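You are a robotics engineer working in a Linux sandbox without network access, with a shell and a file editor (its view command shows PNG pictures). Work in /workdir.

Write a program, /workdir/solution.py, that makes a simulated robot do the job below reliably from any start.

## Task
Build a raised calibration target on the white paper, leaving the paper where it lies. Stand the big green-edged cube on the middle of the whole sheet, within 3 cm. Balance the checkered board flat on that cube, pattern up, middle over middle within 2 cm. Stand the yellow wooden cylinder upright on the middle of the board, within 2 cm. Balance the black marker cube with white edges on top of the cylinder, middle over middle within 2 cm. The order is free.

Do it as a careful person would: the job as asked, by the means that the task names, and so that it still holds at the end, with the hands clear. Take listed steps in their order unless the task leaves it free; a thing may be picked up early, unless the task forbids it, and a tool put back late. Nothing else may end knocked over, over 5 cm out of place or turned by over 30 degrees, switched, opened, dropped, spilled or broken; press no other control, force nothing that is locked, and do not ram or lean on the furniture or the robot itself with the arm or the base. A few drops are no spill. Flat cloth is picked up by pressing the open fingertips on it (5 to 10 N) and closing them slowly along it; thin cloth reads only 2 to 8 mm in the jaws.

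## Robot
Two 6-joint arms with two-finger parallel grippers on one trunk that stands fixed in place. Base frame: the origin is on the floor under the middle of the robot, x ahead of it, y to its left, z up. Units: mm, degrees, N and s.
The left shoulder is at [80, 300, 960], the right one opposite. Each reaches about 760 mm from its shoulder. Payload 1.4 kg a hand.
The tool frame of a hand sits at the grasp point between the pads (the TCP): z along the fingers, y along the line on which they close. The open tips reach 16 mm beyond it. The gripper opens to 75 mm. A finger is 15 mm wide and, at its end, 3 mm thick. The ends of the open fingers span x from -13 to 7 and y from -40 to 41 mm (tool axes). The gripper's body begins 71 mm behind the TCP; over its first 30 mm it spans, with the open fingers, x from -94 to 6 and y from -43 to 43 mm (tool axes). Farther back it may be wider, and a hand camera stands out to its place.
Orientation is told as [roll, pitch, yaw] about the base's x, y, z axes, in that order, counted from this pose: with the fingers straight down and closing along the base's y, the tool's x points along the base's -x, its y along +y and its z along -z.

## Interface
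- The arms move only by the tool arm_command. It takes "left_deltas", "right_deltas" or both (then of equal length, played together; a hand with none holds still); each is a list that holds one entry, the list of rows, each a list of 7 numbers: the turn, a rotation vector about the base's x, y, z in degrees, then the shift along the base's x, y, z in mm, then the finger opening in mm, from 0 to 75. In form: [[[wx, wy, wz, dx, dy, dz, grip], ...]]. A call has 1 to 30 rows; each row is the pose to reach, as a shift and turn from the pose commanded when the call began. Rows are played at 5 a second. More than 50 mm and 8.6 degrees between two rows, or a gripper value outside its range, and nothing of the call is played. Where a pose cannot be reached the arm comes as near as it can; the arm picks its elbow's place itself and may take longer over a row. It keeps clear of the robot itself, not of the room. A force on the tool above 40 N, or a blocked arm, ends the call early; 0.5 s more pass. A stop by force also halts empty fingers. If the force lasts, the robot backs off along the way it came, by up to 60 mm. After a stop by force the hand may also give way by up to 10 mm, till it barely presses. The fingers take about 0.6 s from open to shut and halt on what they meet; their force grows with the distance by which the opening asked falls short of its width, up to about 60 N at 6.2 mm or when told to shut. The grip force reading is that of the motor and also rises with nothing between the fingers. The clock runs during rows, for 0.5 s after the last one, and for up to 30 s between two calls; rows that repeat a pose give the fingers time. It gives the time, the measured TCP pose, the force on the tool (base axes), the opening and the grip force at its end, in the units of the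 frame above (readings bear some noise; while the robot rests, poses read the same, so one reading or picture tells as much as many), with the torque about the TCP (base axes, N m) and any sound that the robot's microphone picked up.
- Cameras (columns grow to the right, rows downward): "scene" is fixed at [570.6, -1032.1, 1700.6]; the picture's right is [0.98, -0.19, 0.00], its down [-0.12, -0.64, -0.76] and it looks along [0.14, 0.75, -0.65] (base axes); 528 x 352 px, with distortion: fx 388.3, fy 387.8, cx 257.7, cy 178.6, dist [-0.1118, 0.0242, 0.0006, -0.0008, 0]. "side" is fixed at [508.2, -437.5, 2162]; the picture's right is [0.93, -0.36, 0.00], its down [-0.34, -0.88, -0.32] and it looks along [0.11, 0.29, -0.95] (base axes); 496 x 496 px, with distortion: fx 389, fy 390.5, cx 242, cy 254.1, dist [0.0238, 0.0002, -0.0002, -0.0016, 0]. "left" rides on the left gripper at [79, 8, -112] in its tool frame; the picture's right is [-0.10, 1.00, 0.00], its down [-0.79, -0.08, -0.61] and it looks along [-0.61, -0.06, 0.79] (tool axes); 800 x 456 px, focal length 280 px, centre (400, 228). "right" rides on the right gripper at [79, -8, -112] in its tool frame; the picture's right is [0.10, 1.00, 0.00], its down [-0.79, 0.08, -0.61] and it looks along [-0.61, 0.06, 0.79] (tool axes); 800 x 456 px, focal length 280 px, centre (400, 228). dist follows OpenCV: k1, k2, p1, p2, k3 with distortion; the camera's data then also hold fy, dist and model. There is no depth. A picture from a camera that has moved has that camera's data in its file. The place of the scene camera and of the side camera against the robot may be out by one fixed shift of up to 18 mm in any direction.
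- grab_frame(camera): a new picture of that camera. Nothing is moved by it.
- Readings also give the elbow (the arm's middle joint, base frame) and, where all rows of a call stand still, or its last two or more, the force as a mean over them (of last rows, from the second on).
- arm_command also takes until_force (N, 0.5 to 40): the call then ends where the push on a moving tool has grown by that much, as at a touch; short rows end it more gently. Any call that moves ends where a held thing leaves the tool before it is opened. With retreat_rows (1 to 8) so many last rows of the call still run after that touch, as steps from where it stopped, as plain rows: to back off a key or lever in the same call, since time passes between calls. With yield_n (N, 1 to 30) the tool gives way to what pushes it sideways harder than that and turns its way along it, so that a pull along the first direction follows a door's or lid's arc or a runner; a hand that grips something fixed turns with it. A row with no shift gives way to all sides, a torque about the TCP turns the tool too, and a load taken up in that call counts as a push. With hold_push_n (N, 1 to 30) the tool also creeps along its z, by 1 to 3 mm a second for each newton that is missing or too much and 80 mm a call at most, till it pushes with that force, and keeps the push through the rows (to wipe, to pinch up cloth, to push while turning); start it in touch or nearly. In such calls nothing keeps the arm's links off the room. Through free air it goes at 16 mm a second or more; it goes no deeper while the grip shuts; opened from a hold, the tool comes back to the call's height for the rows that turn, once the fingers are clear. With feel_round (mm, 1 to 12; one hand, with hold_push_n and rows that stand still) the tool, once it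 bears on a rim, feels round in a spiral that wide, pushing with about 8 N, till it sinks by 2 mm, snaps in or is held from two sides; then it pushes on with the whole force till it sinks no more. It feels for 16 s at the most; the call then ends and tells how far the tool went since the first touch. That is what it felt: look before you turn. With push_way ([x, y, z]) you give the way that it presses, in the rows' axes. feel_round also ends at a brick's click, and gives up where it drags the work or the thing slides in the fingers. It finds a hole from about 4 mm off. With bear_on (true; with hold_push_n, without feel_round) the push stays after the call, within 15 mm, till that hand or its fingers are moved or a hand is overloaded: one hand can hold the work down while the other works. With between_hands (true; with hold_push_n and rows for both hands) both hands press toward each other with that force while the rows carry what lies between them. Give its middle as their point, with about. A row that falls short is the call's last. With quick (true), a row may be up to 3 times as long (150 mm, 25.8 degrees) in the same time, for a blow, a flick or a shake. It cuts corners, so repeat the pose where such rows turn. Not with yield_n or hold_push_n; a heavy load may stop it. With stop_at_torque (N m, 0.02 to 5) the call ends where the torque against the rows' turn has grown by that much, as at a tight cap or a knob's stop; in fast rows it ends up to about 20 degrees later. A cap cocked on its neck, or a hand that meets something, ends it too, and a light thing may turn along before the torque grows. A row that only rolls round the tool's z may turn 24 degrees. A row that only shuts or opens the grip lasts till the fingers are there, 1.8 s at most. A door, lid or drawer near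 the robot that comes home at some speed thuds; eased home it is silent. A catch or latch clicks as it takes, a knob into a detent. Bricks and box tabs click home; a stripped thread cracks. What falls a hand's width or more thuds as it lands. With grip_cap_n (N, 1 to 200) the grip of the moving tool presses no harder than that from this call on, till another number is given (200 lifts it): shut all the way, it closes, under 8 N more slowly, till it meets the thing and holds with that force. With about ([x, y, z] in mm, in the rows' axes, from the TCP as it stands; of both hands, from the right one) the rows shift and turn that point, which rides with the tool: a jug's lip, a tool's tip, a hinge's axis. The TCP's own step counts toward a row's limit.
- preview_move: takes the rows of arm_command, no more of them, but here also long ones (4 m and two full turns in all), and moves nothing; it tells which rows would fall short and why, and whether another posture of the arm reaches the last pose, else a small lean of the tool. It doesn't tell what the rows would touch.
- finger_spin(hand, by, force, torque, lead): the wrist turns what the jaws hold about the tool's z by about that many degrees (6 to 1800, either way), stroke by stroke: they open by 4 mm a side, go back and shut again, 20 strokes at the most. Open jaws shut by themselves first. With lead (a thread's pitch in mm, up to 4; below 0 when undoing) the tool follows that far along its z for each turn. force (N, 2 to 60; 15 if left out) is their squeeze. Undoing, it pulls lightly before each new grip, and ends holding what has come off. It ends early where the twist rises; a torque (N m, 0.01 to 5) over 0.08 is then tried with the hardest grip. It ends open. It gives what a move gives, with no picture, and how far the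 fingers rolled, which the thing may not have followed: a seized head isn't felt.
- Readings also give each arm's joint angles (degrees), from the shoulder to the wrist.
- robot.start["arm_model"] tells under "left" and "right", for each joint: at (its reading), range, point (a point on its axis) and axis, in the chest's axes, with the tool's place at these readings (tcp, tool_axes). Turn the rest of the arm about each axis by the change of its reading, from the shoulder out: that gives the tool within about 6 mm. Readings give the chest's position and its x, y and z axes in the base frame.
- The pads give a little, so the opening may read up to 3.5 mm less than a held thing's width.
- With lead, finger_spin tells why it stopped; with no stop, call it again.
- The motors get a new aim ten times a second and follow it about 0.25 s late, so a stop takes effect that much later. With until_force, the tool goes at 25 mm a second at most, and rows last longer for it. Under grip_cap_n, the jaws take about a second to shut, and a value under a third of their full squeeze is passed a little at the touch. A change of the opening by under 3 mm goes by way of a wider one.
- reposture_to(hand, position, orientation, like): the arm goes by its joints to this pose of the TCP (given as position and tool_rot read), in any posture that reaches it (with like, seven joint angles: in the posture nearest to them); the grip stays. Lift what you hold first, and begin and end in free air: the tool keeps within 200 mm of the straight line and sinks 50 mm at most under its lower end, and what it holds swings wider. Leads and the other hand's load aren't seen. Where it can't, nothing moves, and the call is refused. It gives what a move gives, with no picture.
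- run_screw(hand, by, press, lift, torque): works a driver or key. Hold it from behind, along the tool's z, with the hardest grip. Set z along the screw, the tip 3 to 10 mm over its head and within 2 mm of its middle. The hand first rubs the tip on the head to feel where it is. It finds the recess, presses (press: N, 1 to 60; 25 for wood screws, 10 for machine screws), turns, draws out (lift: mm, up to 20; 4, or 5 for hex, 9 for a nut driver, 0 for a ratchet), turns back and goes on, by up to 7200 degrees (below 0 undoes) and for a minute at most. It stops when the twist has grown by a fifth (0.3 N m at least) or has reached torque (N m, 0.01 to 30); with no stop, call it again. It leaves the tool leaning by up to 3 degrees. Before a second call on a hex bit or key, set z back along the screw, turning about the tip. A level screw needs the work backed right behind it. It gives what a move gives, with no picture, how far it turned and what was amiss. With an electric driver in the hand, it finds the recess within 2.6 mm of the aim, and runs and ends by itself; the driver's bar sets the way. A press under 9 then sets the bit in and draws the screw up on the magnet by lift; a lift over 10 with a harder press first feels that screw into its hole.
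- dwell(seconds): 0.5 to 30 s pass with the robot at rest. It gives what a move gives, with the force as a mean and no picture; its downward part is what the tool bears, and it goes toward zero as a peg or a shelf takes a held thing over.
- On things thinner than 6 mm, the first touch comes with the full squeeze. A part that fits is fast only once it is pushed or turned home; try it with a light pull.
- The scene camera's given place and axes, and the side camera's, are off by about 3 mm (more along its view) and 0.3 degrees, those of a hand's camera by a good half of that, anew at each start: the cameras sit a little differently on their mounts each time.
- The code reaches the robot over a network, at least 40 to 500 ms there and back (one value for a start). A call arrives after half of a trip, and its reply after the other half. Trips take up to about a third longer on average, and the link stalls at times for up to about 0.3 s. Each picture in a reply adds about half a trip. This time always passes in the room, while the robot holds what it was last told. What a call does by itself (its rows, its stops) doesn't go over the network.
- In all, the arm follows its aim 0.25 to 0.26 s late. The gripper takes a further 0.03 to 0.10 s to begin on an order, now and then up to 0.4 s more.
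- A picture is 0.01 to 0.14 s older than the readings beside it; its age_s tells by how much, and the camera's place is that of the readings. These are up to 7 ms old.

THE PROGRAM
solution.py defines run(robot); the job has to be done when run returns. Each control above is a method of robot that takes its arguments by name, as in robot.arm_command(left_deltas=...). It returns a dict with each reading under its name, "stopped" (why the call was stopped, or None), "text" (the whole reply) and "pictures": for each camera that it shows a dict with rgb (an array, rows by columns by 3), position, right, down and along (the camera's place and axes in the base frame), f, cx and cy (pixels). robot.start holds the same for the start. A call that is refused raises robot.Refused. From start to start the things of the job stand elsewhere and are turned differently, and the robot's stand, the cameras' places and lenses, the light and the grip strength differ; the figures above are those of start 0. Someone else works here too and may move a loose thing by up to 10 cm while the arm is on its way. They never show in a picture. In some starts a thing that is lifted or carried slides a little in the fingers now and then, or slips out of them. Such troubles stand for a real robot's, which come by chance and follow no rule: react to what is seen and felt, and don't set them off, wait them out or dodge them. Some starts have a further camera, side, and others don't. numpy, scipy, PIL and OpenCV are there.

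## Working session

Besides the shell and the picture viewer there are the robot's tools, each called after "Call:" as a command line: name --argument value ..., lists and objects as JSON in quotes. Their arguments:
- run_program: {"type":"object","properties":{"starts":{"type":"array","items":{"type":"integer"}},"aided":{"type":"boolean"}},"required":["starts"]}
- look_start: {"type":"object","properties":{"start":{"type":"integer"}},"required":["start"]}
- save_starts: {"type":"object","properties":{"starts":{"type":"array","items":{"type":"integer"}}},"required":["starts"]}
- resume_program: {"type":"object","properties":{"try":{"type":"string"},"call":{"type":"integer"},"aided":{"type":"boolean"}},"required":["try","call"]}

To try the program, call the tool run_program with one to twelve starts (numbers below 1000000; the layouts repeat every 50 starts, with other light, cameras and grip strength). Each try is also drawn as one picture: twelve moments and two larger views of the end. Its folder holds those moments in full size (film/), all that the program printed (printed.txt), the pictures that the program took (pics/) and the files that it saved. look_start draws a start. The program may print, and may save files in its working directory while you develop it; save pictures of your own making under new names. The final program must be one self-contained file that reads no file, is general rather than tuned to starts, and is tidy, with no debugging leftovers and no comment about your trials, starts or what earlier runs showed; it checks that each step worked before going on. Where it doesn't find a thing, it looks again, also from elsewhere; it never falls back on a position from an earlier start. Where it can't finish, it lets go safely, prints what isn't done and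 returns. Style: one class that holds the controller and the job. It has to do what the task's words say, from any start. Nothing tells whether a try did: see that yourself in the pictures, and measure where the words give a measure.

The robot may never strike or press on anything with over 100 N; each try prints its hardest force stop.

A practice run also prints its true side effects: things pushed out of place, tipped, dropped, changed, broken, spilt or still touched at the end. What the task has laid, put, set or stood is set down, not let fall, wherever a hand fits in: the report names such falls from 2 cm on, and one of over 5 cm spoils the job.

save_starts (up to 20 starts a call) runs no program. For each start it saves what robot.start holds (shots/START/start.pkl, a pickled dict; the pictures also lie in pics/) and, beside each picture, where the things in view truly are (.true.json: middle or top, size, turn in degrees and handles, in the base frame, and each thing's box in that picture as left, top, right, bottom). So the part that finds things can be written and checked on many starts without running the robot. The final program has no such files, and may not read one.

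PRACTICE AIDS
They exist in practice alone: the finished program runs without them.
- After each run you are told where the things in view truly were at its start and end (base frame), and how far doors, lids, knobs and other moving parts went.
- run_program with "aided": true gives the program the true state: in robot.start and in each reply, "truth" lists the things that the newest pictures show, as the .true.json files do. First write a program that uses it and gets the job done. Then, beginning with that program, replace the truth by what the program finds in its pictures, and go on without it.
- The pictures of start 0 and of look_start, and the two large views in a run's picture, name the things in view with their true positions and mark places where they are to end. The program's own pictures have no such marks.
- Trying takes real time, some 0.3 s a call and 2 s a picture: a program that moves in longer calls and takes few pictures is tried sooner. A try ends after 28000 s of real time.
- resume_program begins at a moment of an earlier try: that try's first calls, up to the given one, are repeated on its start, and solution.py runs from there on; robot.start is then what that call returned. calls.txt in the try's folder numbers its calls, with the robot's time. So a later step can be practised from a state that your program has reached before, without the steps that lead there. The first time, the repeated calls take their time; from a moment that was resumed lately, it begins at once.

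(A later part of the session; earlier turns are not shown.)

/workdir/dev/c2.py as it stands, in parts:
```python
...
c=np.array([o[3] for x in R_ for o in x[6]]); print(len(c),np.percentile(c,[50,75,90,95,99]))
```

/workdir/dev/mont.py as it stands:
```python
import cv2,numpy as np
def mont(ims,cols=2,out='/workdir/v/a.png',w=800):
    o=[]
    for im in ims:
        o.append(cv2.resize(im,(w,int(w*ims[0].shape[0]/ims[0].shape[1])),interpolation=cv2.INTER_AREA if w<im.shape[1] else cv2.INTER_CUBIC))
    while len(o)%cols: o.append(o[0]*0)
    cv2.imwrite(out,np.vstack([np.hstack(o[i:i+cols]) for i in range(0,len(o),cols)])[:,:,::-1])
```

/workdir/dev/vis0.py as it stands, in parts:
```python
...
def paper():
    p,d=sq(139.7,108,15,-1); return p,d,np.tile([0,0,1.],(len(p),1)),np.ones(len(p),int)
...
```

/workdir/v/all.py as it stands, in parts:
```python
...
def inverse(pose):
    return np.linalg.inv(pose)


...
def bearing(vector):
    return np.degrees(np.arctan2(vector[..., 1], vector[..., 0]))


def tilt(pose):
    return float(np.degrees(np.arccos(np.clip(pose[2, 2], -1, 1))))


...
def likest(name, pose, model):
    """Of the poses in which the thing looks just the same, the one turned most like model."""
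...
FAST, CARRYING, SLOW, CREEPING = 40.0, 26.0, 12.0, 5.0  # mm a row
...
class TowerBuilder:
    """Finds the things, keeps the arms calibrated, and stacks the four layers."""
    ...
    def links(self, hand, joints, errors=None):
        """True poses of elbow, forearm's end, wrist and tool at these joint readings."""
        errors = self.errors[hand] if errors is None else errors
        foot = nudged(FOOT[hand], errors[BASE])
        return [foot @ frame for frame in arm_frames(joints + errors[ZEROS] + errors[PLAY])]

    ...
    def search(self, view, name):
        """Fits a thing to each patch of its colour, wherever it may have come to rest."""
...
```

Call:
run_program --starts '[250,251,252,253,254,255,256,258,259,260,262,263]' --aided true

```text
start 250: the program ran to its end; ended at 885 s after 437 calls; force stops 1, the hardest at 40 N; side effects: none; picture: runs/038_start250/film.png
truly, at the start (base frame, mm): test cube middle [418.0, 218.0, 890.0], turned 4.0 degrees; workbench top top [764.0, -30.0, 860.0], turned -90.0 degrees; calibration board middle [426.0, -257.0, 869.0], turned -90.0 degrees; wooden cylinder middle [550.0, -310.0, 895.0], turned -117.0 degrees; marker cube middle [437.0, -31.0, 885.0], turned -5.0 degrees; test cube middle [673.0, -350.0, 880.0], turned -90.0 degrees; paper sheet middle [630.0, 20.0, 860.0], its own corners [[527.0, 163.0, 860.0], [517.0, -116.0, 861.0], [733.0, -123.0, 860.0], [743.0, 156.0, 861.0]], 100% lying open
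truly, at the end (base frame, mm): test cube middle [630.0, 22.0, 890.0], turned 49.0 degrees; workbench top top [764.0, -30.0, 860.0], turned -90.0 degrees; calibration board middle [426.0, -257.0, 869.0], turned -90.0 degrees; wooden cylinder middle [550.0, -310.0, 895.0], turned -117.0 degrees; marker cube middle [437.0, -31.0, 885.0], turned -5.0 degrees; test cube middle [673.0, -350.0, 880.0], turned -90.0 degrees
offsets [14. inf inf inf]

start 251: the program ran to its end; ended at 917 s after 451 calls; force stops 0; side effects: none; picture: runs/038_start251/film.png
truly, at the start (base frame, mm): test cube middle [600.0, 204.0, 890.0], turned 48.0 degrees; workbench top top [764.0, -80.0, 860.0], turned -90.0 degrees; calibration board middle [481.0, -282.0, 869.0], turned -90.0 degrees; wooden cylinder middle [666.0, -239.0, 895.0], turned 23.0 degrees; marker cube middle [413.0, 80.0, 885.0], turned -168.0 degrees; test cube middle [664.0, -400.0, 880.0], turned -90.0 degrees; paper sheet middle [630.0, -30.0, 860.0], its own corners [[527.0, 113.0, 860.0], [517.0, -166.0, 861.0], [733.0, -173.0, 860.0], [743.0, 106.0, 861.0]], 100% lying open
truly, at the end (base frame, mm): test cube middle [647.0, -16.0, 890.0], turned 101.0 degrees; workbench top top [764.0, -80.0, 860.0], turned -90.0 degrees; calibration board middle [481.0, -282.0, 869.0], turned -90.0 degrees; wooden cylinder middle [666.0, -239.0, 895.0], turned 23.0 degrees; marker cube middle [413.0, 80.0, 885.0], turned -168.0 degrees; test cube middle [664.0, -400.0, 880.0], turned -90.0 degrees
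offsets [6.4 inf inf inf]

start 252: the program ran to its end; ended at 821 s after 430 calls; force stops 0; side effects: none; picture: runs/038_start252/film.png
truly, at the start (base frame, mm): test cube middle [483.0, 290.0, 890.0], turned 101.0 degrees; workbench top top [764.0, -30.0, 860.0], turned -90.0 degrees; calibration board middle [481.0, -319.0, 869.0], turned -90.0 degrees; wooden cylinder middle [653.0, -178.0, 895.0], turned 151.0 degrees; marker cube middle [479.0, 11.0, 885.0], turned -169.0 degrees; test cube middle [667.0, -350.0, 880.0], turned -90.0 degrees; paper sheet middle [630.0, 20.0, 860.0], its own corners [[527.0, 163.0, 860.0], [517.0, -116.0, 861.0], [733.0, -123.0, 860.0], [743.0, 156.0, 861.0]], 100% lying open
truly, at the end (base frame, mm): test cube middle [633.0, 9.0, 890.0], turned 45.0 degrees; workbench top top [764.0, -30.0, 860.0], turned -90.0 degrees; calibration board middle [481.0, -319.0, 869.0], turned -90.0 degrees; wooden cylinder middle [653.0, -178.0, 895.0], turned 151.0 degrees; marker cube middle [479.0, 11.0, 885.0], turned -169.0 degrees; test cube middle [667.0, -350.0, 880.0], turned -90.0 degrees
Setback: the left hand is held up.
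offsets [3.6 inf inf inf]

start 253: the program ran to its end; ended at 912 s after 464 calls; force stops 0; side effects: none; picture: runs/038_start253/film.png
truly, at the start (base frame, mm): test cube middle [530.0, 232.0, 890.0], turned -151.0 degrees; workbench top top [764.0, -30.0, 860.0], turned -90.0 degrees; calibration board middle [494.0, -307.0, 869.0], turned -90.0 degrees; wooden cylinder middle [593.0, -169.0, 895.0], turned 71.0 degrees; marker cube middle [446.0, -8.0, 885.0], turned -11.0 degrees; test cube middle [658.0, -350.0, 880.0], turned -90.0 degrees; paper sheet middle [630.0, 20.0, 860.0], its own corners [[527.0, 163.0, 860.0], [517.0, -116.0, 861.0], [733.0, -123.0, 860.0], [743.0, 156.0, 861.0]], 100% lying open
truly, at the end (base frame, mm): test cube middle [631.0, 6.0, 890.0], turned -32.0 degrees; workbench top top [764.0, -30.0, 860.0], turned -90.0 degrees; calibration board middle [494.0, -307.0, 869.0], turned -90.0 degrees; wooden cylinder middle [593.0, -169.0, 895.0], turned 71.0 degrees; marker cube middle [446.0, -8.0, 885.0], turned -11.0 degrees; test cube middle [658.0, -350.0, 880.0], turned -90.0 degrees
offsets [12.6  inf  inf  inf]

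start 254: the program ran to its end; ended at 882 s after 432 calls; force stops 1, the hardest at 40 N; side effects: none; picture: runs/038_start254/film.png
truly, at the start (base frame, mm): test cube middle [530.0, 264.0, 890.0], turned -136.0 degrees; workbench top top [764.0, -30.0, 860.0], turned -90.0 degrees; calibration board middle [440.0, -312.0, 869.0], turned -90.0 degrees; wooden cylinder middle [629.0, -268.0, 895.0], turned 130.0 degrees; marker cube middle [480.0, -4.0, 885.0], turned 137.0 degrees; test cube middle [661.0, -350.0, 880.0], turned -90.0 degrees; paper sheet middle [630.0, 20.0, 860.0], its own corners [[527.0, 163.0, 860.0], [517.0, -116.0, 861.0], [733.0, -123.0, 860.0], [743.0, 156.0, 861.0]], 100% lying open
truly, at the end (base frame, mm): test cube middle [635.0, 18.0, 890.0], turned -142.0 degrees; workbench top top [764.0, -30.0, 860.0], turned -90.0 degrees; calibration board middle [440.0, -312.0, 869.0], turned -90.0 degrees; wooden cylinder middle [629.0, -268.0, 895.0], turned 130.0 degrees; marker cube middle [480.0, -4.0, 885.0], turned 137.0 degrees; test cube middle [661.0, -350.0, 880.0], turned -90.0 degrees
Setback: the left hand is held up.
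Setback: the left hand is held up.
Setback: the left hand is held up.
Setback: the right hand stopped in row 6 (right hand): the force on the tool passed its limit at 40 N (the readings are from after the stop); the commanded pose is now the measured one.
offsets [5.1 inf inf inf]

start 255: the program ran to its end; ended at 794 s after 431 calls; force stops 0; side effects: none; picture: runs/038_start255/film.png
truly, at the start (base frame, mm): test cube middle [500.0, 190.0, 890.0], turned 19.0 degrees; workbench top top [714.0, -80.0, 860.0], turned -90.0 degrees; calibration board middle [387.0, -173.0, 869.0], turned -90.0 degrees; wooden cylinder middle [757.0, -225.0, 895.0], turned 161.0 degrees; marker cube middle [398.0, 104.0, 885.0], turned 91.0 degrees; test cube middle [664.0, -425.0, 880.0], turned -90.0 degrees; paper sheet middle [580.0, -30.0, 860.0], its own corners [[477.0, 113.0, 860.0], [467.0, -166.0, 861.0], [683.0, -173.0, 860.0], [693.0, 106.0, 861.0]], 100% lying open
truly, at the end (base frame, mm): test cube middle [582.0, -20.0, 890.0], turned 56.0 degrees; workbench top top [714.0, -80.0, 860.0], turned -90.0 degrees; calibration board middle [387.0, -173.0, 869.0], turned -90.0 degrees; wooden cylinder middle [757.0, -225.0, 895.0], turned 161.0 degrees; marker cube middle [398.0, 104.0, 885.0], turned 91.0 degrees; test cube middle [664.0, -425.0, 880.0], turned -90.0 degrees
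offsets [16.9  inf  inf  inf]

start 256: the program ran to its end; ended at 917 s after 455 calls; force stops 1, the hardest at 40 N; side effects: none; picture: runs/038_start256/film.png
truly, at the start (base frame, mm): test cube middle [528.0, 220.0, 890.0], turned -108.0 degrees; workbench top top [764.0, -80.0, 860.0], turned -90.0 degrees; calibration board middle [444.0, -370.0, 869.0], turned -90.0 degrees; wooden cylinder middle [561.0, -341.0, 895.0], turned -126.0 degrees; marker cube middle [414.0, 159.0, 885.0], turned -23.0 degrees; test cube middle [670.0, -400.0, 880.0], turned -90.0 degrees; paper sheet middle [630.0, -30.0, 860.0], its own corners [[527.0, 113.0, 860.0], [517.0, -166.0, 861.0], [733.0, -173.0, 860.0], [743.0, 106.0, 861.0]], 100% lying open
truly, at the end (base frame, mm): test cube middle [633.0, -33.0, 890.0], turned -134.0 degrees; workbench top top [764.0, -80.0, 860.0], turned -90.0 degrees; calibration board middle [444.0, -370.0, 869.0], turned -90.0 degrees; wooden cylinder middle [561.0, -341.0, 895.0], turned -126.0 degrees; marker cube middle [414.0, 159.0, 885.0], turned -23.0 degrees; test cube middle [670.0, -400.0, 880.0], turned -90.0 degrees
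offsets [16.4  inf  inf  inf]

start 258: the program ran to its end; ended at 312 s after 171 calls; force stops 0; side effects: test cube was let fall 3 cm into its place; picture: runs/038_start258/film.png
truly, at the start (base frame, mm): test cube middle [537.0, 206.0, 890.0], turned 47.0 degrees; workbench top top [764.0, -30.0, 860.0], turned -90.0 degrees; calibration board middle [488.0, -312.0, 869.0], turned -90.0 degrees; wooden cylinder middle [717.0, -167.0, 895.0], turned 101.0 degrees; marker cube middle [447.0, 18.0, 885.0], turned 40.0 degrees; test cube middle [684.0, -350.0, 880.0], turned -90.0 degrees; paper sheet middle [630.0, 20.0, 860.0], its own corners [[527.0, 163.0, 860.0], [517.0, -116.0, 861.0], [733.0, -123.0, 860.0], [743.0, 156.0, 861.0]], 100% lying open
truly, at the end (base frame, mm): test cube middle [744.0, -12.0, 890.0], turned 38.0 degrees; workbench top top [764.0, -30.0, 860.0], turned -90.0 degrees; calibration board middle [488.0, -312.0, 869.0], turned -90.0 degrees; wooden cylinder middle [717.0, -167.0, 895.0], turned 101.0 degrees; marker cube middle [447.0, 18.0, 885.0], turned 40.0 degrees; test cube middle [684.0, -350.0, 880.0], turned -90.0 degrees
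Setback: no way to take the green cube.
Setback: no way to take the green cube.
Setback: no way to take the green cube.
Setback: no way to take the green cube.
Setback: no way to take the green cube.
Setback: no way to take the green cube.
Setback: no way to take the green cube.
Setback: no way to take the green cube.
Setback: no way to take the green cube.
Setback: no way to take the green cube.
Setback: no way to take the green cube.
Setback: no way to take the green cube.
Setback: no way to take the green cube.
Setback: no way to take the green cube.
Setback: no way to take the green cube.
offsets [inf inf inf inf]

start 259: the program ran to its end; ended at 507 s after 247 calls; force stops 0; side effects: test cube was let fall 3 cm into its place; picture: runs/038_start259/film.png
truly, at the start (base frame, mm): test cube middle [585.0, 303.0, 890.0], turned 84.0 degrees; workbench top top [764.0, -30.0, 860.0], turned -90.0 degrees; calibration board middle [420.0, -353.0, 869.0], turned -90.0 degrees; wooden cylinder middle [549.0, -250.0, 895.0], turned 114.0 degrees; marker cube middle [403.0, -25.0, 885.0], turned -78.0 degrees; test cube middle [667.0, -350.0, 880.0], turned -90.0 degrees; paper sheet middle [630.0, 20.0, 860.0], its own corners [[527.0, 163.0, 860.0], [517.0, -116.0, 861.0], [733.0, -123.0, 860.0], [743.0, 156.0, 861.0]], 100% lying open
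truly, at the end (base frame, mm): test cube middle [714.0, 123.0, 890.0], turned -154.0 degrees; workbench top top [764.0, -30.0, 860.0], turned -90.0 degrees; calibration board middle [420.0, -353.0, 869.0], turned -90.0 degrees; wooden cylinder middle [549.0, -250.0, 895.0], turned 114.0 degrees; marker cube middle [403.0, -25.0, 885.0], turned -78.0 degrees; test cube middle [667.0, -350.0, 880.0], turned -90.0 degrees
Setback: the right hand is held up.
Setback: no way to take the green cube.
Setback: no way to take the green cube.
Setback: no way to take the green cube.
Setback: no way to take the green cube.
Setback: no way to take the green cube.
Setback: no way to take the green cube.
Setback: no way to take the green cube.
Setback: no way to take the green cube.
Setback: no way to take the green cube.
Setback: no way to take the green cube.
Setback: no way to take the green cube.
Setback: no way to take the green cube.
Setback: no way to take the green cube.
Setback: no way to take the green cube.
offsets [inf inf inf inf]

start 260: the simulator could not run this start; take another

start 262: the program ran to its end; ended at 888 s after 428 calls; force stops 2, the hardest at 40 N; side effects: none; picture: runs/038_start262/film.png
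truly, at the start (base frame, mm): test cube middle [455.0, 260.0, 890.0], turned -130.0 degrees; workbench top top [764.0, -30.0, 860.0], turned -90.0 degrees; calibration board middle [442.0, -366.0, 869.0], turned -90.0 degrees; wooden cylinder middle [685.0, -256.0, 895.0], turned 73.0 degrees; marker cube middle [476.0, -1.0, 885.0], turned 171.0 degrees; test cube middle [666.0, -350.0, 880.0], turned -90.0 degrees; paper sheet middle [630.0, 20.0, 860.0], its own corners [[527.0, 163.0, 860.0], [517.0, -116.0, 861.0], [733.0, -123.0, 860.0], [743.0, 156.0, 861.0]], 100% lying open
truly, at the end (base frame, mm): test cube middle [630.0, 30.0, 890.0], turned -122.0 degrees; workbench top top [764.0, -30.0, 860.0], turned -90.0 degrees; calibration board middle [442.0, -366.0, 869.0], turned -90.0 degrees; wooden cylinder middle [685.0, -256.0, 895.0], turned 73.0 degrees; marker cube middle [476.0, -1.0, 885.0], turned 171.0 degrees; test cube middle [666.0, -350.0, 880.0], turned -90.0 degrees
Setback: the left hand stopped in row 2 (left hand): the force on the tool passed its limit at 40 N (the readings are from after the stop); the commanded pose is now the measured one.
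Setback: the left hand stopped in row 2 (left hand): the force on the tool passed its limit at 40 N (the readings are from after the stop); the commanded pose is now the measured one.
offsets [6.8 inf inf inf]

start 263: the program ran to its end; ended at 803 s after 418 calls; force stops 0; side effects: none; picture: runs/038_start263/film.png
truly, at the start (base frame, mm): test cube middle [410.0, 228.0, 890.0], turned -1.0 degrees; workbench top top [714.0, -80.0, 860.0], turned -90.0 degrees; calibration board middle [455.0, -342.0, 869.0], turned -90.0 degrees; wooden cylinder middle [613.0, -256.0, 895.0], turned 70.0 degrees; marker cube middle [426.0, 92.0, 885.0], turned 81.0 degrees; test cube middle [622.0, -400.0, 880.0], turned -90.0 degrees; paper sheet middle [580.0, -30.0, 860.0], its own corners [[477.0, 113.0, 860.0], [467.0, -166.0, 861.0], [683.0, -173.0, 860.0], [693.0, 106.0, 861.0]], 100% lying open
truly, at the end (base frame, mm): test cube middle [575.0, -33.0, 890.0], turned 37.0 degrees; workbench top top [714.0, -80.0, 860.0], turned -90.0 degrees; calibration board middle [455.0, -342.0, 869.0], turned -90.0 degrees; wooden cylinder middle [613.0, -256.0, 895.0], turned 70.0 degrees; marker cube middle [426.0, 92.0, 885.0], turned 81.0 degrees; test cube middle [622.0, -400.0, 880.0], turned -90.0 degrees
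offsets [18.2  inf  inf  inf]
```

```bash
cd /workdir/runs; cat > ../dev/pops.py <<'E'
import glob,re,collections,sys,numpy as np
n=collections.Counter(); rows=[]
for f in sorted(glob.glob(f'/workdir/runs/{sys.argv[1]}_*/pops.txt')):
    for i,l in enumerate(open(f)):
        p=int(l.split()[1]); d=int(re.search(r'\|(\d+)\|',l).group(1)); n[p,'all']+=1; g=float(l.split()[3])
        t=re.search(r'tilt (\S+) (\S+)',l).groups()
        flip=t[0]!='None' and t[1]!='None' and abs(float(t[0])-float(t[1]))>20
        rows.append((p,g,d>10 or flip))
        if d>10 or flip: n[p,'pop']+=1; print(f[14:26],i,l.strip())
print(n)
R=np.array(rows,float)
for p in np.unique(R[:,0]):
    print(p,[(a,int(((R[:,0]==p)&(R[:,1]>=a)&(R[:,1]<b)).sum()),int(R[(R[:,0]==p)&(R[:,1]>=a)&(R[:,1]<b),2].sum())) for a,b in ((-10,-2),(-2,-1),(-1,0),(0,1),(1,2),(2,3),(3,4),(4,10))])
E
python ../dev/pops.py 038; head -12 038_start251/pops.txt
```

```text
038_start250 14 POP? 0 gap -1.0 d [11. -4.] |11| tilt 0 0 dp [3. 0.] tool [ 1.3  0.8 -0.8] [-1.2 -1.8  0.1] 60.0
038_start251 7 POP? 1 gap -0.5 d [ 68. -50.] |84| tilt 1 90 dp [ 2. -1.] tool [ 1.1 -1.2  2. ] [ 1.7 -1.  -0.1] 59.7
038_start251 14 POP? 0 gap -0.0 d [8. 5.] |9| tilt 89 180 dp [6. 5.] tool [-0.1  1.1 -0.3] [-2.  -1.1 -7.5] 60.0
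038_start252 12 POP? 0 gap -0.6 d [ 52. -44.] |68| tilt 11 180 dp [ 2. -1.] tool [-0.2  0.5 -0.3] [0.1 0.1 0.2] 59.8
038_start253 2 POP? 0 gap -2.9 d [ 31. -29.] |42| tilt 1 180 dp [5. 0.] tool [ 1.1 -0.6 -1.1] [-3.8  0.2 -4.2] 59.9
038_start253 28 POP? 0 gap 1.0 d [14. -1.] |14| tilt 180 180 dp [ 1. -2.] tool [-0.   0.4 -0.2] [-4.3  2.3 -6.7] 59.9
038_start256 2 POP? 0 gap -0.4 d [11. -1.] |11| tilt 1 0 dp [ 4. -3.] tool [ 0.1  0.3 -0.1] [ -6.7   4.9 -11.6] 59.9
038_start258 7 POP? 1 gap -1.8 d [124. -26.] |126| tilt 0 180 dp [ 0. -7.] tool [ 1.3  0.9 -0.3] [ 3.2 -0.6  3.1] 59.9
038_start259 10 POP? 0 gap -2.0 d [2. 4.] |4| tilt 1 90 dp [ 0. -1.] tool [ 0.8  0.1 -3.9] [-0.9  1.6 -1.5] 59.9
038_start259 11 POP? 1 gap -1.0 d [85. 93.] |125| tilt 90 90 dp [-2.  2.] tool [ 0.4  0.4 -1.4] [2.9 2.  4. ] 60.0
038_start262 6 POP? 0 gap -0.8 d [ 3. -6.] |6| tilt 1 90 dp [2. 3.] tool [ 0.3 -1.  -0.1] [-2.9  1.7 -7. ] 59.8
038_start262 21 POP? 1 gap -0.7 d [ 33. -14.] |35| tilt 90 90 dp [0. 0.] tool [-0.1 -0.3  0.4] [ 3.2 -1.1  4. ] 60.0
038_start262 22 POP? 0 gap 0.5 d [-30.  22.] |37| tilt 89 90 dp [-2.  1.] tool [-0.4  0.1 -0.1] [-1.4  1.2 -1.6] 60.0
038_start262 26 POP? 1 gap -0.9 d [-2.  4.] |4| tilt 90 0 dp [0. 0.] tool [ 0.1 -0.3 -0.7] [ 1.9 -1.   1.9] 60.1
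038_start263 2 POP? 0 gap -0.9 d [ 7. -7.] |9| tilt 0 90 dp [-4. -3.] tool [-1.5  0.6 -0.4] [ 1.9 -1.2  2.9] 60.2
Counter({(0, 'all'): 144, (1, 'all'): 143, (0, 'pop'): 10, (1, 'pop'): 5})
0.0 [(-10, 18, 1), (-2, 34, 1), (-1, 59, 5), (0, 26, 2), (1, 6, 1), (2, 1, 0), (3, 0, 0), (4, 0, 0)]
1.0 [(-10, 2, 0), (-2, 19, 1), (-1, 65, 4), (0, 51, 0), (1, 4, 0), (2, 1, 0), (3, 1, 0), (4, 0, 0)]
POP? 0 gap -0.7 d [-2. -1.] |2| tilt 0 0 dp [ 2. -3.] tool [-4.3  2.5 -7.8] [-0.1 -0.2  0.3] 60.0
POP? 1 gap -1.3 d [3. 3.] |4| tilt 0 0 dp [0. 0.] tool [1.  0.9 0.4] [ 3.6 -1.4  2.8] 60.0
POP? 0 gap -0.7 d [-1. -5.] |5| tilt 0 0 dp [6. 5.] tool [ 1.  -0.9 -0.2] [-2.7  1.5 -4.4] 59.9
POP? 1 gap 0.8 d [-4.  4.] |5| tilt 1 0 dp [1. 3.] tool [ 1.3  1.4 -0. ] [ 4.1 -2.6 10.6] 60.0
POP? 0 gap -2.5 d [ 4. -1.] |4| tilt 1 0 dp [0. 0.] tool [-0.2 -0.3  0. ] [ 0.3  1.  -0.3] 59.9
POP? 1 gap -0.7 d [ 1. -5.] |5| tilt 0 0 dp [0. 0.] tool [ 0.9 -1.7 -0.3] [ 2.2 -1.4  2.3] 59.7
POP? 0 gap -2.5 d [5. 3.] |5| tilt 0 0 dp [0. 0.] tool [ 0.3  0.9 -1.4] [ 0.2  0.5 -1.1] 59.7
POP? 1 gap -0.5 d [ 68. -50.] |84| tilt 1 90 dp [ 2. -1.] tool [ 1.1 -1.2  2. ] [ 1.7 -1.  -0.1] 59.7
POP? 0 gap -8.6 d [0. 0.] |0| tilt 90 90 dp [0. 0.] tool [-0.3  0.2 -0.9] [ 0.   0.6 -1.8] 0.0
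POP? 1 gap 0.2 d [ 2. -2.] |2| tilt 90 90 dp [1. 0.] tool [ 1.2 -0.6 -0.3] [2.4 0.8 3.3] 59.9
POP? 0 gap -0.4 d [9. 0.] |9| tilt 89 90 dp [0. 0.] tool [-0.5  1.3 -0.4] [ 0.5 -0.3  0.6] 60.0
POP? 1 gap 0.1 d [2. 3.] |3| tilt 89 90 dp [0. 1.] tool [0.7 0.8 0.3] [2.4 1.1 2.6] 59.7
```

```bash
cd /workdir/runs; ls 033_start27/film 034_start27/pics; python -c "import mujoco" ; python - <<'E'
import json,glob
f=sorted(glob.glob('/workdir/shots/0/pics/*.true.json'))[0]
j=json.load(open(f)); T=j if isinstance(j,list) else j.get('things',j.get('truth'))
for f in sorted(glob.glob('/workdir/shots/0/pics/*.true.json')):
    j=json.load(open(f)); T=j if isinstance(j,list) else j.get('things',j.get('truth'))
    for t in T:
        if t['name'] in('paper sheet',) or t['name']=='test cube' and t['size'][0]>50: print(f[-22:],t)
E
```

```text
033_start27/film:
00_88s.png
01_88s.png
02_88s.png
03_88s.png
04_88s.png
05_88s.png
06_93s.png
07_93s.png
08_93s.png
09_93s.png
10_93s.png
11_93s.png

034_start27/pics:
056_left.json
056_left.png
059_left.json
059_left.png
061_left.json
061_left.png
063_left.json
063_left.png
065_left.json
065_left.png
ics/000_left.true.json {'name': 'test cube', 'centre': [418.0, 218.0, 890.0], 'size': [60.0, 60.0, 60.0], 'yaw': 4.0, 'tilt': 0, 'foot_top_z': [860.0, 920.0], 'box': [213, 301, 349, 418]}
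ics/000_left.true.json {'name': 'paper sheet', 'centre': [630.0, 20.0, 860.0], 'corners': [[743.0, 156.0, 861.0], [527.0, 163.0, 860.0], [517.0, -116.0, 861.0], [733.0, -123.0, 860.0]], 'top_z': 861.0, 'own_corners': [[527.0, 163.0, 860.0], [517.0, -116.0, 861.0], [733.0, -123.0, 860.0], [743.0, 156.0, 861.0]], 'lies_open': 1.0, 'box': [38, 385, 283, 454]}
cs/000_right.true.json {'name': 'test cube', 'centre': [418.0, 218.0, 890.0], 'size': [60.0, 60.0, 60.0], 'yaw': 4.0, 'tilt': 0, 'foot_top_z': [860.0, 920.0]}
cs/000_right.true.json {'name': 'paper sheet', 'centre': [630.0, 20.0, 860.0], 'corners': [[743.0, 156.0, 861.0], [527.0, 163.0, 860.0], [517.0, -116.0, 861.0], [733.0, -123.0, 860.0]], 'top_z': 861.0, 'own_corners': [[527.0, 163.0, 860.0], [517.0, -116.0, 861.0], [733.0, -123.0, 860.0], [743.0, 156.0, 861.0]], 'lies_open': 1.0, 'box': [532, 365, 742, 432]}
cs/000_scene.true.json {'name': 'test cube', 'centre': [418.0, 218.0, 890.0], 'size': [60.0, 60.0, 60.0], 'yaw': 4.0, 'tilt': 0, 'foot_top_z': [860.0, 920.0], 'box': [144, 123, 164, 148]}
cs/000_scene.true.json {'name': 'paper sheet', 'centre': [630.0, 20.0, 860.0], 'corners': [[743.0, 156.0, 861.0], [527.0, 163.0, 860.0], [517.0, -116.0, 861.0], [733.0, -123.0, 860.0]], 'top_z': 861.0, 'own_corners': [[527.0, 163.0, 860.0], [517.0, -116.0, 861.0], [733.0, -123.0, 860.0], [743.0, 156.0, 861.0]], 'lies_open': 1.0, 'box': [184, 142, 253, 197]}
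ics/000_side.true.json {'name': 'test cube', 'centre': [418.0, 218.0, 890.0], 'size': [60.0, 60.0, 60.0], 'yaw': 4.0, 'tilt': 0, 'foot_top_z': [860.0, 920.0], 'box': [137, 199, 162, 226]}
ics/000_side.true.json {'name': 'paper sheet', 'centre': [630.0, 20.0, 860.0], 'corners': [[743.0, 156.0, 861.0], [527.0, 163.0, 860.0], [517.0, -116.0, 861.0], [733.0, -123.0, 860.0]], 'top_z': 861.0, 'own_corners': [[527.0, 163.0, 860.0], [517.0, -116.0, 861.0], [733.0, -123.0, 860.0], [743.0, 156.0, 861.0]], 'lies_open': 1.0, 'box': [185, 201, 268, 291]}
```

View /workdir/runs/033_start27/film.png

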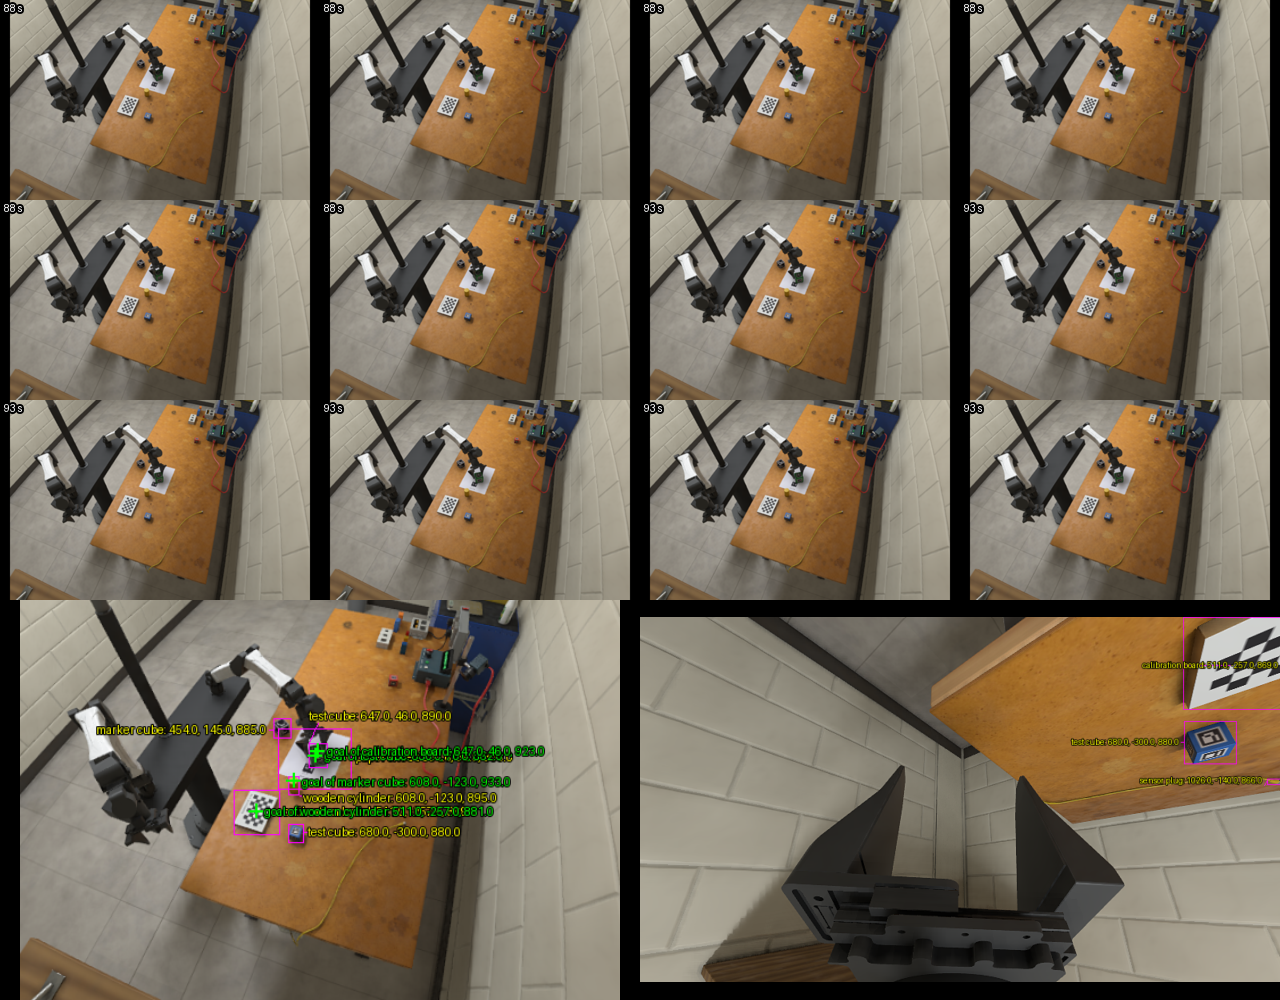

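```bash
cd /workdir/dev; python -c "import mujoco; print(mujoco.__version__)" 2>&1 | tail -1; python - <<'E'
import glob,re,numpy as np
rows=[]
for run in ('036','038'):
  for f in sorted(glob.glob(f'/workdir/runs/{run}_*/pops.txt')):
    prev=0
    for i,l in enumerate(open(f)):
        p=int(l.split()[1]); d=int(re.search(r'\|(\d+)\|',l).group(1)); g=float(l.split()[3])
        t=re.search(r'tilt (\S+) (\S+)',l).groups()
        if 'None' in t or g<-6: continue
        V=[np.array(x.split(),float) for x in re.findall(r'\[([^\]]*)\]',l)]
        tool=sum(v for v in V if len(v)==3); dp=V[1] if len(V[1])==2 else np.zeros(2)
        flip=abs(float(t[0])-float(t[1]))>20; t0=abs((float(t[0])+45)%90-45)
        pop=d>12 or flip
        rows.append((int(run),p,g,pop,t0,tool[2],np.hypot(*dp),d,i,prev)); prev=pop
R=np.array(rows,float); np.set_printoptions(precision=2,suppress=True)
def tab(name,m0,col,edges):
    print(name,[(a,int((m0&(R[:,col]>=a)&(R[:,col]<b)).sum()),int(R[m0&(R[:,col]>=a)&(R[:,col]<b),3].sum())) for a,b in zip(edges,edges[1:])])
tab('press, tool dz',R[:,1]==0,5,[-30,-8,-5,-3,-1,1,30])
tab('touch, tool dz',(R[:,1]==1)&(R[:,2]<1),5,[-30,-3,-1,1,3,5,8,30])
tab('drop, tool dz',(R[:,1]==1)&(R[:,2]>=1),5,[-30,-3,-1,1,3,5,8,30])
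tab('after pop',R[:,1]>=0,9,[0,1,2])
for nm,m in (('press',R[:,1]==0),('touch',(R[:,1]==1)&(R[:,2]<1)),('drop',(R[:,1]==1)&(R[:,2]>=1))):
    k=m&(R[:,3]==0); print(nm,'no pop: d hist',np.bincount(R[k,7].astype(int)),'dp hist',np.bincount(R[k,6].astype(int))); print('  pops d',np.sort(R[m&(R[:,3]==1),7]))
E
```

```text
3.10.0
press, tool dz [(-30, 5, 0), (-8, 59, 10), (-5, 59, 4), (-3, 46, 1), (-1, 114, 3), (1, 20, 1)]
touch, tool dz [(-30, 0, 0), (-3, 4, 0), (-1, 33, 0), (1, 69, 4), (3, 79, 2), (5, 17, 0), (8, 11, 0)]
drop, tool dz [(-30, 5, 1), (-3, 4, 1), (-1, 11, 1), (1, 18, 2), (3, 17, 3), (5, 16, 4), (8, 24, 6)]
after pop [(0, 572, 35), (1, 39, 8)]
press no pop: d hist [ 8 29 49 56 44 51 13 17  8  5  2  2] dp hist [124 116  26   8   3   4   0   1   1   1]
  pops d [ 3.  4.  4.  6.  7.  9.  9. 10. 10. 13. 13. 14. 19. 24. 24. 33. 37. 42.
 68.]
touch no pop: d hist [ 3 41 57 45 28 24  6  1  1  1] dp hist [133  53  13   3   2   1   1   0   1]
  pops d [  4.  35.  37.  84. 125. 126.]
drop no pop: d hist [ 6 14 25 12 10  3  0  3  2  1  1] dp hist [59 10  1  2  2  2  0  0  0  0  1]
  pops d [ 13.  15.  16.  16.  17.  18.  20.  20.  21.  25.  30.  34.  36.  45.
  48.  49.  98. 122.]
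```

```bash
mkdir -p /workdir/toy; cd /workdir/toy; cat > toy.py <<'E'
# own toy model: a cube dropped on a thin flexible sheet
import mujoco,numpy as np,sys,itertools,time
from scipy.spatial.transform import Rotation as Ro
def model(nx,ny,rad,solimp,solref,dt,edge,cone,integ='implicitfast'):
    return mujoco.MjModel.from_xml_string(f'''<mujoco><option timestep="{dt}" integrator="{integ}" cone="{cone}" impratio="{10 if cone=='elliptic' else 1}"/>
<worldbody><geom type="box" size=".4 .6 .02" pos="0 0 -.02" solref="{solref} 1"/>
<flexcomp name="p" type="grid" count="{nx} {ny} 1" spacing="{.2794/(nx-1)} {.2159/(ny-1)} .01" pos="0 0 {rad}" radius="{rad}" dim="2" mass=".0045">
<edge equality="true" solref="{edge} 1"/><contact selfcollide="none" solimp="{solimp}" solref="{solref} 1" priority="1" friction=".5"/></flexcomp>
<body name="c" pos="0 0 .04"><freejoint/><geom type="box" size=".03 .03 .03" mass=".14" solref="{solref} 1"/></body></worldbody></mujoco>''')
def trial(m,rng,h,tl):
    d=mujoco.MjData(m); a=m.jnt_qposadr[m.body('c').jntadr[0]]
    R=Ro.from_rotvec([*rng.normal(0,tl,2),0],degrees=True)*Ro.from_euler('z',rng.uniform(0,360),degrees=True)
    low=(R.apply(np.array(list(itertools.product((-.03,.03),repeat=3))))[:,2]).min()
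    p=np.r_[rng.uniform(-.015,.015,2),-low+h+2*m.flex_radius[0]]; d.qpos[a:a+3]=p; d.qpos[a+3:a+7]=np.roll(R.as_quat(),1); top=0
    for _ in range(int(.35/m.opt.timestep)):
        mujoco.mj_step(m,d); top=max(top,d.qpos[a+2]-p[2])
    return top*1000,np.hypot(*(d.qpos[a:a+2]-p[:2]))*1000,d.qpos[a+2]*1000
if __name__=='__main__':
    rng=np.random.default_rng(0)
    for (nx,ny),rad,si,sr,cone in itertools.product([(9,7),(13,10)],[.00025],['.95 .99 .001','.999 .9999 .0001'],[.004],['pyramidal','elliptic']):
        try: m=model(nx,ny,rad,si,sr,.002,.004,cone)
        except Exception as e: print(e); continue
        t=time.time(); r=np.array([trial(m,rng,.003,.7) for _ in range(20)])
        print(nx,rad,si,sr,cone,'pops',(r[:,0]>3).sum(),'max',r.max(0).round(1),'z',np.median(r[:,2]).round(2),'%.0fs'%(time.time()-t),flush=True)
E
timeout 550 python toy.py 2>&1 | grep -v WARN | tail -20
```

```text
9 0.00025 .95 .99 .001 0.004 pyramidal pops 0 max [ 0.  1. 30.] z 30.0 3s
9 0.00025 .95 .99 .001 0.004 elliptic pops 0 max [ 0.  1. 30.] z 30.0 7s
9 0.00025 .999 .9999 .0001 0.004 pyramidal pops 0 max [ 0.   2.5 30.6] z 30.41 6s
9 0.00025 .999 .9999 .0001 0.004 elliptic pops 0 max [ 0.   1.5 30.4] z 30.3 27s
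13 0.00025 .95 .99 .001 0.004 pyramidal pops 0 max [ 0.   1.4 30. ] z 30.0 10s
13 0.00025 .95 .99 .001 0.004 elliptic pops 0 max [ 0.   0.8 30. ] z 30.0 54s
13 0.00025 .999 .9999 .0001 0.004 pyramidal pops 0 max [ 0.   1.9 30.4] z 30.22 17s
13 0.00025 .999 .9999 .0001 0.004 elliptic pops 0 max [ 0.   1.  30.4] z 30.16 112s
```

```bash
cd /workdir/toy; cat > toy2.py <<'E'
# own toy model: a cube dropped on a sheet of thin hinged plates
import mujoco,numpy as np,sys,itertools,time
from scipy.spatial.transform import Rotation as Ro
def model(n,th,solimp,solref,dt,cone,mass=.0045):
    w=.2794/n; g=f'<geom type="box" size="{w/2} .108 {th/2}" mass="{mass/n}"/>'
    s=''
    for i in range(n-1): s=f'<body pos="{w} 0 0"><joint type="hinge" axis="0 1 0" pos="{-w/2} 0 0" stiffness=".002" damping=".0001" armature="1e-7"/>{g}{s}</body>'
    return mujoco.MjModel.from_xml_string(f'''<mujoco><option timestep="{dt}" integrator="implicitfast" cone="{cone}" impratio="{10 if cone=='elliptic' else 1}"/><default><geom solimp="{solimp}" solref="{solref} 1" friction=".6"/></default>
<worldbody><geom type="box" size=".4 .6 .02" pos="0 0 -.02"/>
<body pos="{-.2794/2+w/2} 0 {th/2}"><freejoint/>{g}{s}</body>
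<body name="c" pos="0 0 .04"><freejoint/><geom type="box" size=".03 .03 .03" mass=".14"/></body></worldbody></mujoco>''')
def trial(m,rng,h,tl,th):
    d=mujoco.MjData(m); a=m.jnt_qposadr[m.body('c').jntadr[0]]
    R=Ro.from_rotvec([*rng.normal(0,tl,2),0],degrees=True)*Ro.from_euler('z',rng.uniform(0,360),degrees=True)
    low=(R.apply(np.array(list(itertools.product((-.03,.03),repeat=3))))[:,2]).min()
    p=np.r_[rng.uniform(-.015,.015,2),-low+h+th]; d.qpos[a:a+3]=p; d.qpos[a+3:a+7]=np.roll(R.as_quat(),1); top=0; deep=0
    for _ in range(int(.35/m.opt.timestep)):
        mujoco.mj_step(m,d); top=max(top,d.qpos[a+2]-p[2]); deep=max(deep,-d.contact.dist.min() if d.ncon else 0)
    return top*1000,np.hypot(*(d.qpos[a:a+2]-p[:2]))*1000,d.qpos[a+2]*1000,deep*1000
if __name__=='__main__':
    rng=np.random.default_rng(0)
    for n,th,si,sr,cone in itertools.product([1,6,9],[.0005,.0002],['.95 .99 .001','.999 .9999 .0001'],[.004],['elliptic']):
        m=model(n,th,si,sr,.002,cone)
        t=time.time(); r=np.array([trial(m,rng,.003,.7,th) for _ in range(60)])
        print(n,th,si,sr,cone,'pops',(r[:,0]>3).sum(),'max',r.max(0).round(1),'z',np.median(r[:,2]).round(2),'%.0fs'%(time.time()-t),flush=True)
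E
timeout 550 python toy2.py 2>&1 | grep -v WARN | tail -20
```

```text
1 0.0005 .95 .99 .001 0.004 elliptic pops 0 max [ 0.   0.9 30.4  0.6] z 30.36 0s
1 0.0005 .999 .9999 .0001 0.004 elliptic pops 0 max [ 0.   0.9 30.5  0.7] z 30.5 0s
1 0.0002 .95 .99 .001 0.004 elliptic pops 0 max [ 0.   1.  30.1  0.4] z 30.06 0s
1 0.0002 .999 .9999 .0001 0.004 elliptic pops 0 max [ 0.   1.1 30.2  0.4] z 30.2 0s
6 0.0005 .95 .99 .001 0.004 elliptic pops 0 max [ 0.   0.9 30.4  0.6] z 30.39 0s
6 0.0005 .999 .9999 .0001 0.004 elliptic pops 0 max [ 0.   1.1 30.5  1.9] z 30.5 1s
6 0.0002 .95 .99 .001 0.004 elliptic pops 0 max [ 0.   0.7 30.1  0.5] z 30.09 0s
6 0.0002 .999 .9999 .0001 0.004 elliptic pops 0 max [ 0.   1.5 30.2  1.2] z 30.2 1s
9 0.0005 .95 .99 .001 0.004 elliptic pops 0 max [ 0.   1.  30.4  1. ] z 30.41 1s
9 0.0005 .999 .9999 .0001 0.004 elliptic pops 0 max [ 0.   1.4 30.5  2. ] z 30.5 3s
9 0.0002 .95 .99 .001 0.004 elliptic pops 0 max [ 0.   0.9 30.1  0.7] z 30.11 1s
9 0.0002 .999 .9999 .0001 0.004 elliptic pops 0 max [ 0.   1.2 30.2  1.8] z 30.19 3s
```

```bash
cd /workdir/dev; cat > c15.py <<'E'
exec(open('load.py').read())
import re
rows=[]
for r in sorted(glob.glob('/workdir/runs/03[68]_*')):
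    if not os.path.exists(r+'/pops.txt'): continue
    P=open(r+'/pops.txt').read().strip().split('\n'); M=pickle.load(open(r+'/moves.pkl','rb'))
    looks=[pickle.load(open(f,'rb')) for f in sorted(glob.glob(r+'/look*.pkl'))]
    # last creeping move of each cycle
    C=[m for m,n in zip(M,M[1:]+[None]) if m['speed']==CREEPING and (n is None or n['speed']!=CREEPING)]
    if len(C)!=len(P): print(r,len(C),len(P)); continue
    b=TowerBuilder.__new__(TowerBuilder); b.errors=looks[-1]['state']['errors']
    T0=[l['truth'] for l in looks[:9] if l['truth']]; paper=np.array([t['paper']['centre'] for t in T0 if 'paper' in t][0]); l=looks[8]; gauge=l['state']['things']['paper'][:3,3]-paper
    for l,m in zip(P,C):
        p=int(l.split()[1]); d=int(re.search(r'\|(\d+)\|',l).group(1)); g=float(l.split()[3]); t=re.search(r'tilt (\S+) (\S+)',l).groups()
        V=[np.array(x.split(),float) for x in re.findall(r'\[([^\]]*)\]',l)]; dp=V[1] if len(V[1])==2 else np.zeros(2)
        if 'None' not in t and g>-6:
            pop=d>12 or abs(float(t[0])-float(t[1]))>20
            tool=b.links(m['hand'],m['q'])[-1]; c=likest('green',tool@inverse(m['held'][1]),np.eye(4))
            rows.append((p,g,pop,bearing(c[:3,0])+2,*(c[:2,3]-gauge[:2]-paper[:2]),tilt(c),np.degrees(np.arccos(-tool[2,2])),d,sum(v for v in V if len(v)==3)[2]))
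        paper[:2]+=dp
R=np.array(rows,float); np.save('pops.npy',R)
def tab(name,col,edges,m0=True):
    print(name,[(a,int((m0&(R[:,col]>=a)&(R[:,col]<b)).sum()),int(R[m0&(R[:,col]>=a)&(R[:,col]<b),2].sum())) for a,b in zip(edges,edges[1:])])
tab('yaw',3,range(-50,51,10)); tab('x',4,range(-50,51,10)); tab('y',5,range(-50,51,10)); tab('tilt',6,[0,.3,.6,.9,1.2,1.6,2,9]); tab('tilt nodrop',6,[0,.3,.6,.9,1.2,1.6,2,9],R[:,1]<1); tab('pitch',7,range(30,75,5))
print(R[R[:,2]==1][:,[0,1,3,4,5,6,8,9]])
E
python c15.py
```

```text
/workdir/runs/038_start254 28 26
/workdir/runs/038_start262 30 29
yaw [(-50, 42, 1), (-40, 147, 17), (-30, 142, 10), (-20, 78, 5), (-10, 33, 2), (0, 12, 0), (10, 20, 1), (20, 23, 0), (30, 16, 0), (40, 43, 3)]
x [(-50, 0, 0), (-40, 5, 1), (-30, 35, 2), (-20, 168, 13), (-10, 248, 17), (0, 76, 6), (10, 7, 0), (20, 0, 0), (30, 0, 0), (40, 1, 0)]
y [(-50, 0, 0), (-40, 2, 0), (-30, 4, 2), (-20, 57, 3), (-10, 173, 12), (0, 166, 11), (10, 135, 9), (20, 19, 2), (30, 0, 0), (40, 0, 0)]
tilt [(0, 91, 2), (0.3, 137, 11), (0.6, 156, 17), (0.9, 111, 6), (1.2, 44, 2), (1.6, 13, 0), (2, 4, 1)]
tilt nodrop [(0, 67, 2), (0.3, 105, 4), (0.6, 125, 8), (0.9, 104, 4), (1.2, 39, 2), (1.6, 11, 0), (2, 2, 0)]
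pitch [(30, 0, 0), (35, 0, 0), (40, 81, 2), (45, 101, 7), (50, 265, 20), (55, 44, 7), (60, 63, 2), (65, 2, 1)]
[[  1.    3.1  -1.6 -19.6  10.3   0.6  16.   10.1]
 [  1.    5.2 -26.  -27.1  -4.8   0.7  25.   10.6]
 [  0.   -1.  -24.1  -6.6  -5.5   1.2  10.   -4.2]
 [  1.    4.2 -29.5  -7.5  -3.6   0.9  48.    8. ]
 [  1.    4.  -35.  -20.   13.3   0.6  16.    3.1]
 [  1.    3.7 -42.9  -8.9 -10.4   0.4  21.   14.3]
 [  1.    2.2 -32.6   3.7   5.9   0.3 122.   10.3]
 [  1.    5.1 -25.4  -9.8   5.3   0.7  49.   -6.3]
 [  0.   -0.9 -32.8   2.5  11.7   1.5  13.   -6.8]
 [  1.    2.9 -35.8 -13.7  -4.7   0.7  45.    1.7]
 [  1.    1.4 -30.8  -3.   -4.7   0.8  13.    3.3]
 [  1.    3.  -32.5   4.8  13.2   0.9  30.    5.5]
 [  0.   -0.2 -33.1   7.2  -0.6   1.2  33.    0.3]
 [  1.   -0.8  43.1 -11.9  -1.    0.6  37.    4.2]
 [  1.    1.6 -28.3 -14.8 -26.1   0.4  36.   -0.6]
 [  0.   -0.1 -27.3   1.2 -13.6   0.7  24.    0.1]
 [  1.    2.3 -29.   -2.8 -28.6   0.3  34.   -1.4]
 [  0.   -1.1 -30.1  -6.    1.9   0.9  24.   -3.1]
 [  0.   -1.3 -33.7 -16.5  -5.8   0.3   4.   -3.3]
 [  0.   -0.9 -30.4  -1.8   4.4   0.7   7.   -4.2]
 [  0.   -0.1 -34.6  -1.8   8.6   1.2   3.   -5.8]
 [  1.    2.5 -26.8 -17.5   4.8   0.7  98.    7.2]
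 [  1.    4.5 -18.5 -12.6  25.9   0.8  18.    6. ]
 [  1.    1.6 -16.2  -5.9  15.3   0.6  20.    3.2]
 [  0.   -1.5 -17.3 -12.8 -13.6   1.   10.   -6.7]
 [  1.    4.5 -18.  -10.5   5.5   0.6  20.    9.6]
 [  0.   -1.6 -34.2 -15.4   4.9   0.9  19.   -5.2]
 [  1.    1.7 -27.6 -31.2  13.9   0.6  17.    2.1]
 [  0.   -0.2 -26.3 -11.8  21.5   1.2  13.   -5.6]
 [  1.    4.1 -12.9 -17.2  15.8   0.9  15.    5.4]
 [  1.   -0.5 -35.9  -8.8  -8.7   0.5  84.    1.9]
 [  0.   -0.   16.5   0.3   8.6   0.8   9.   -7.8]
 [  0.   -0.6 -34.   -7.9   2.2   0.7  68.   -0.1]
 [  0.   -2.9 -32.3  -5.2  -3.9   0.6  42.   -5.3]
 [  0.    1.   -9.4  -7.5   1.5   2.   14.   -6.9]
 [  1.   -1.8 -37.7 -10.1  -1.    0.2 126.    2.8]
 [  0.   -2.   40.4  -5.   10.2   0.7   4.   -5.4]
 [  1.   -1.  -38.   -3.5  16.4   0.6 125.    2.6]
 [  0.   -0.9  46.6  -9.2  -3.3   0.4   9.    2.5]]
```

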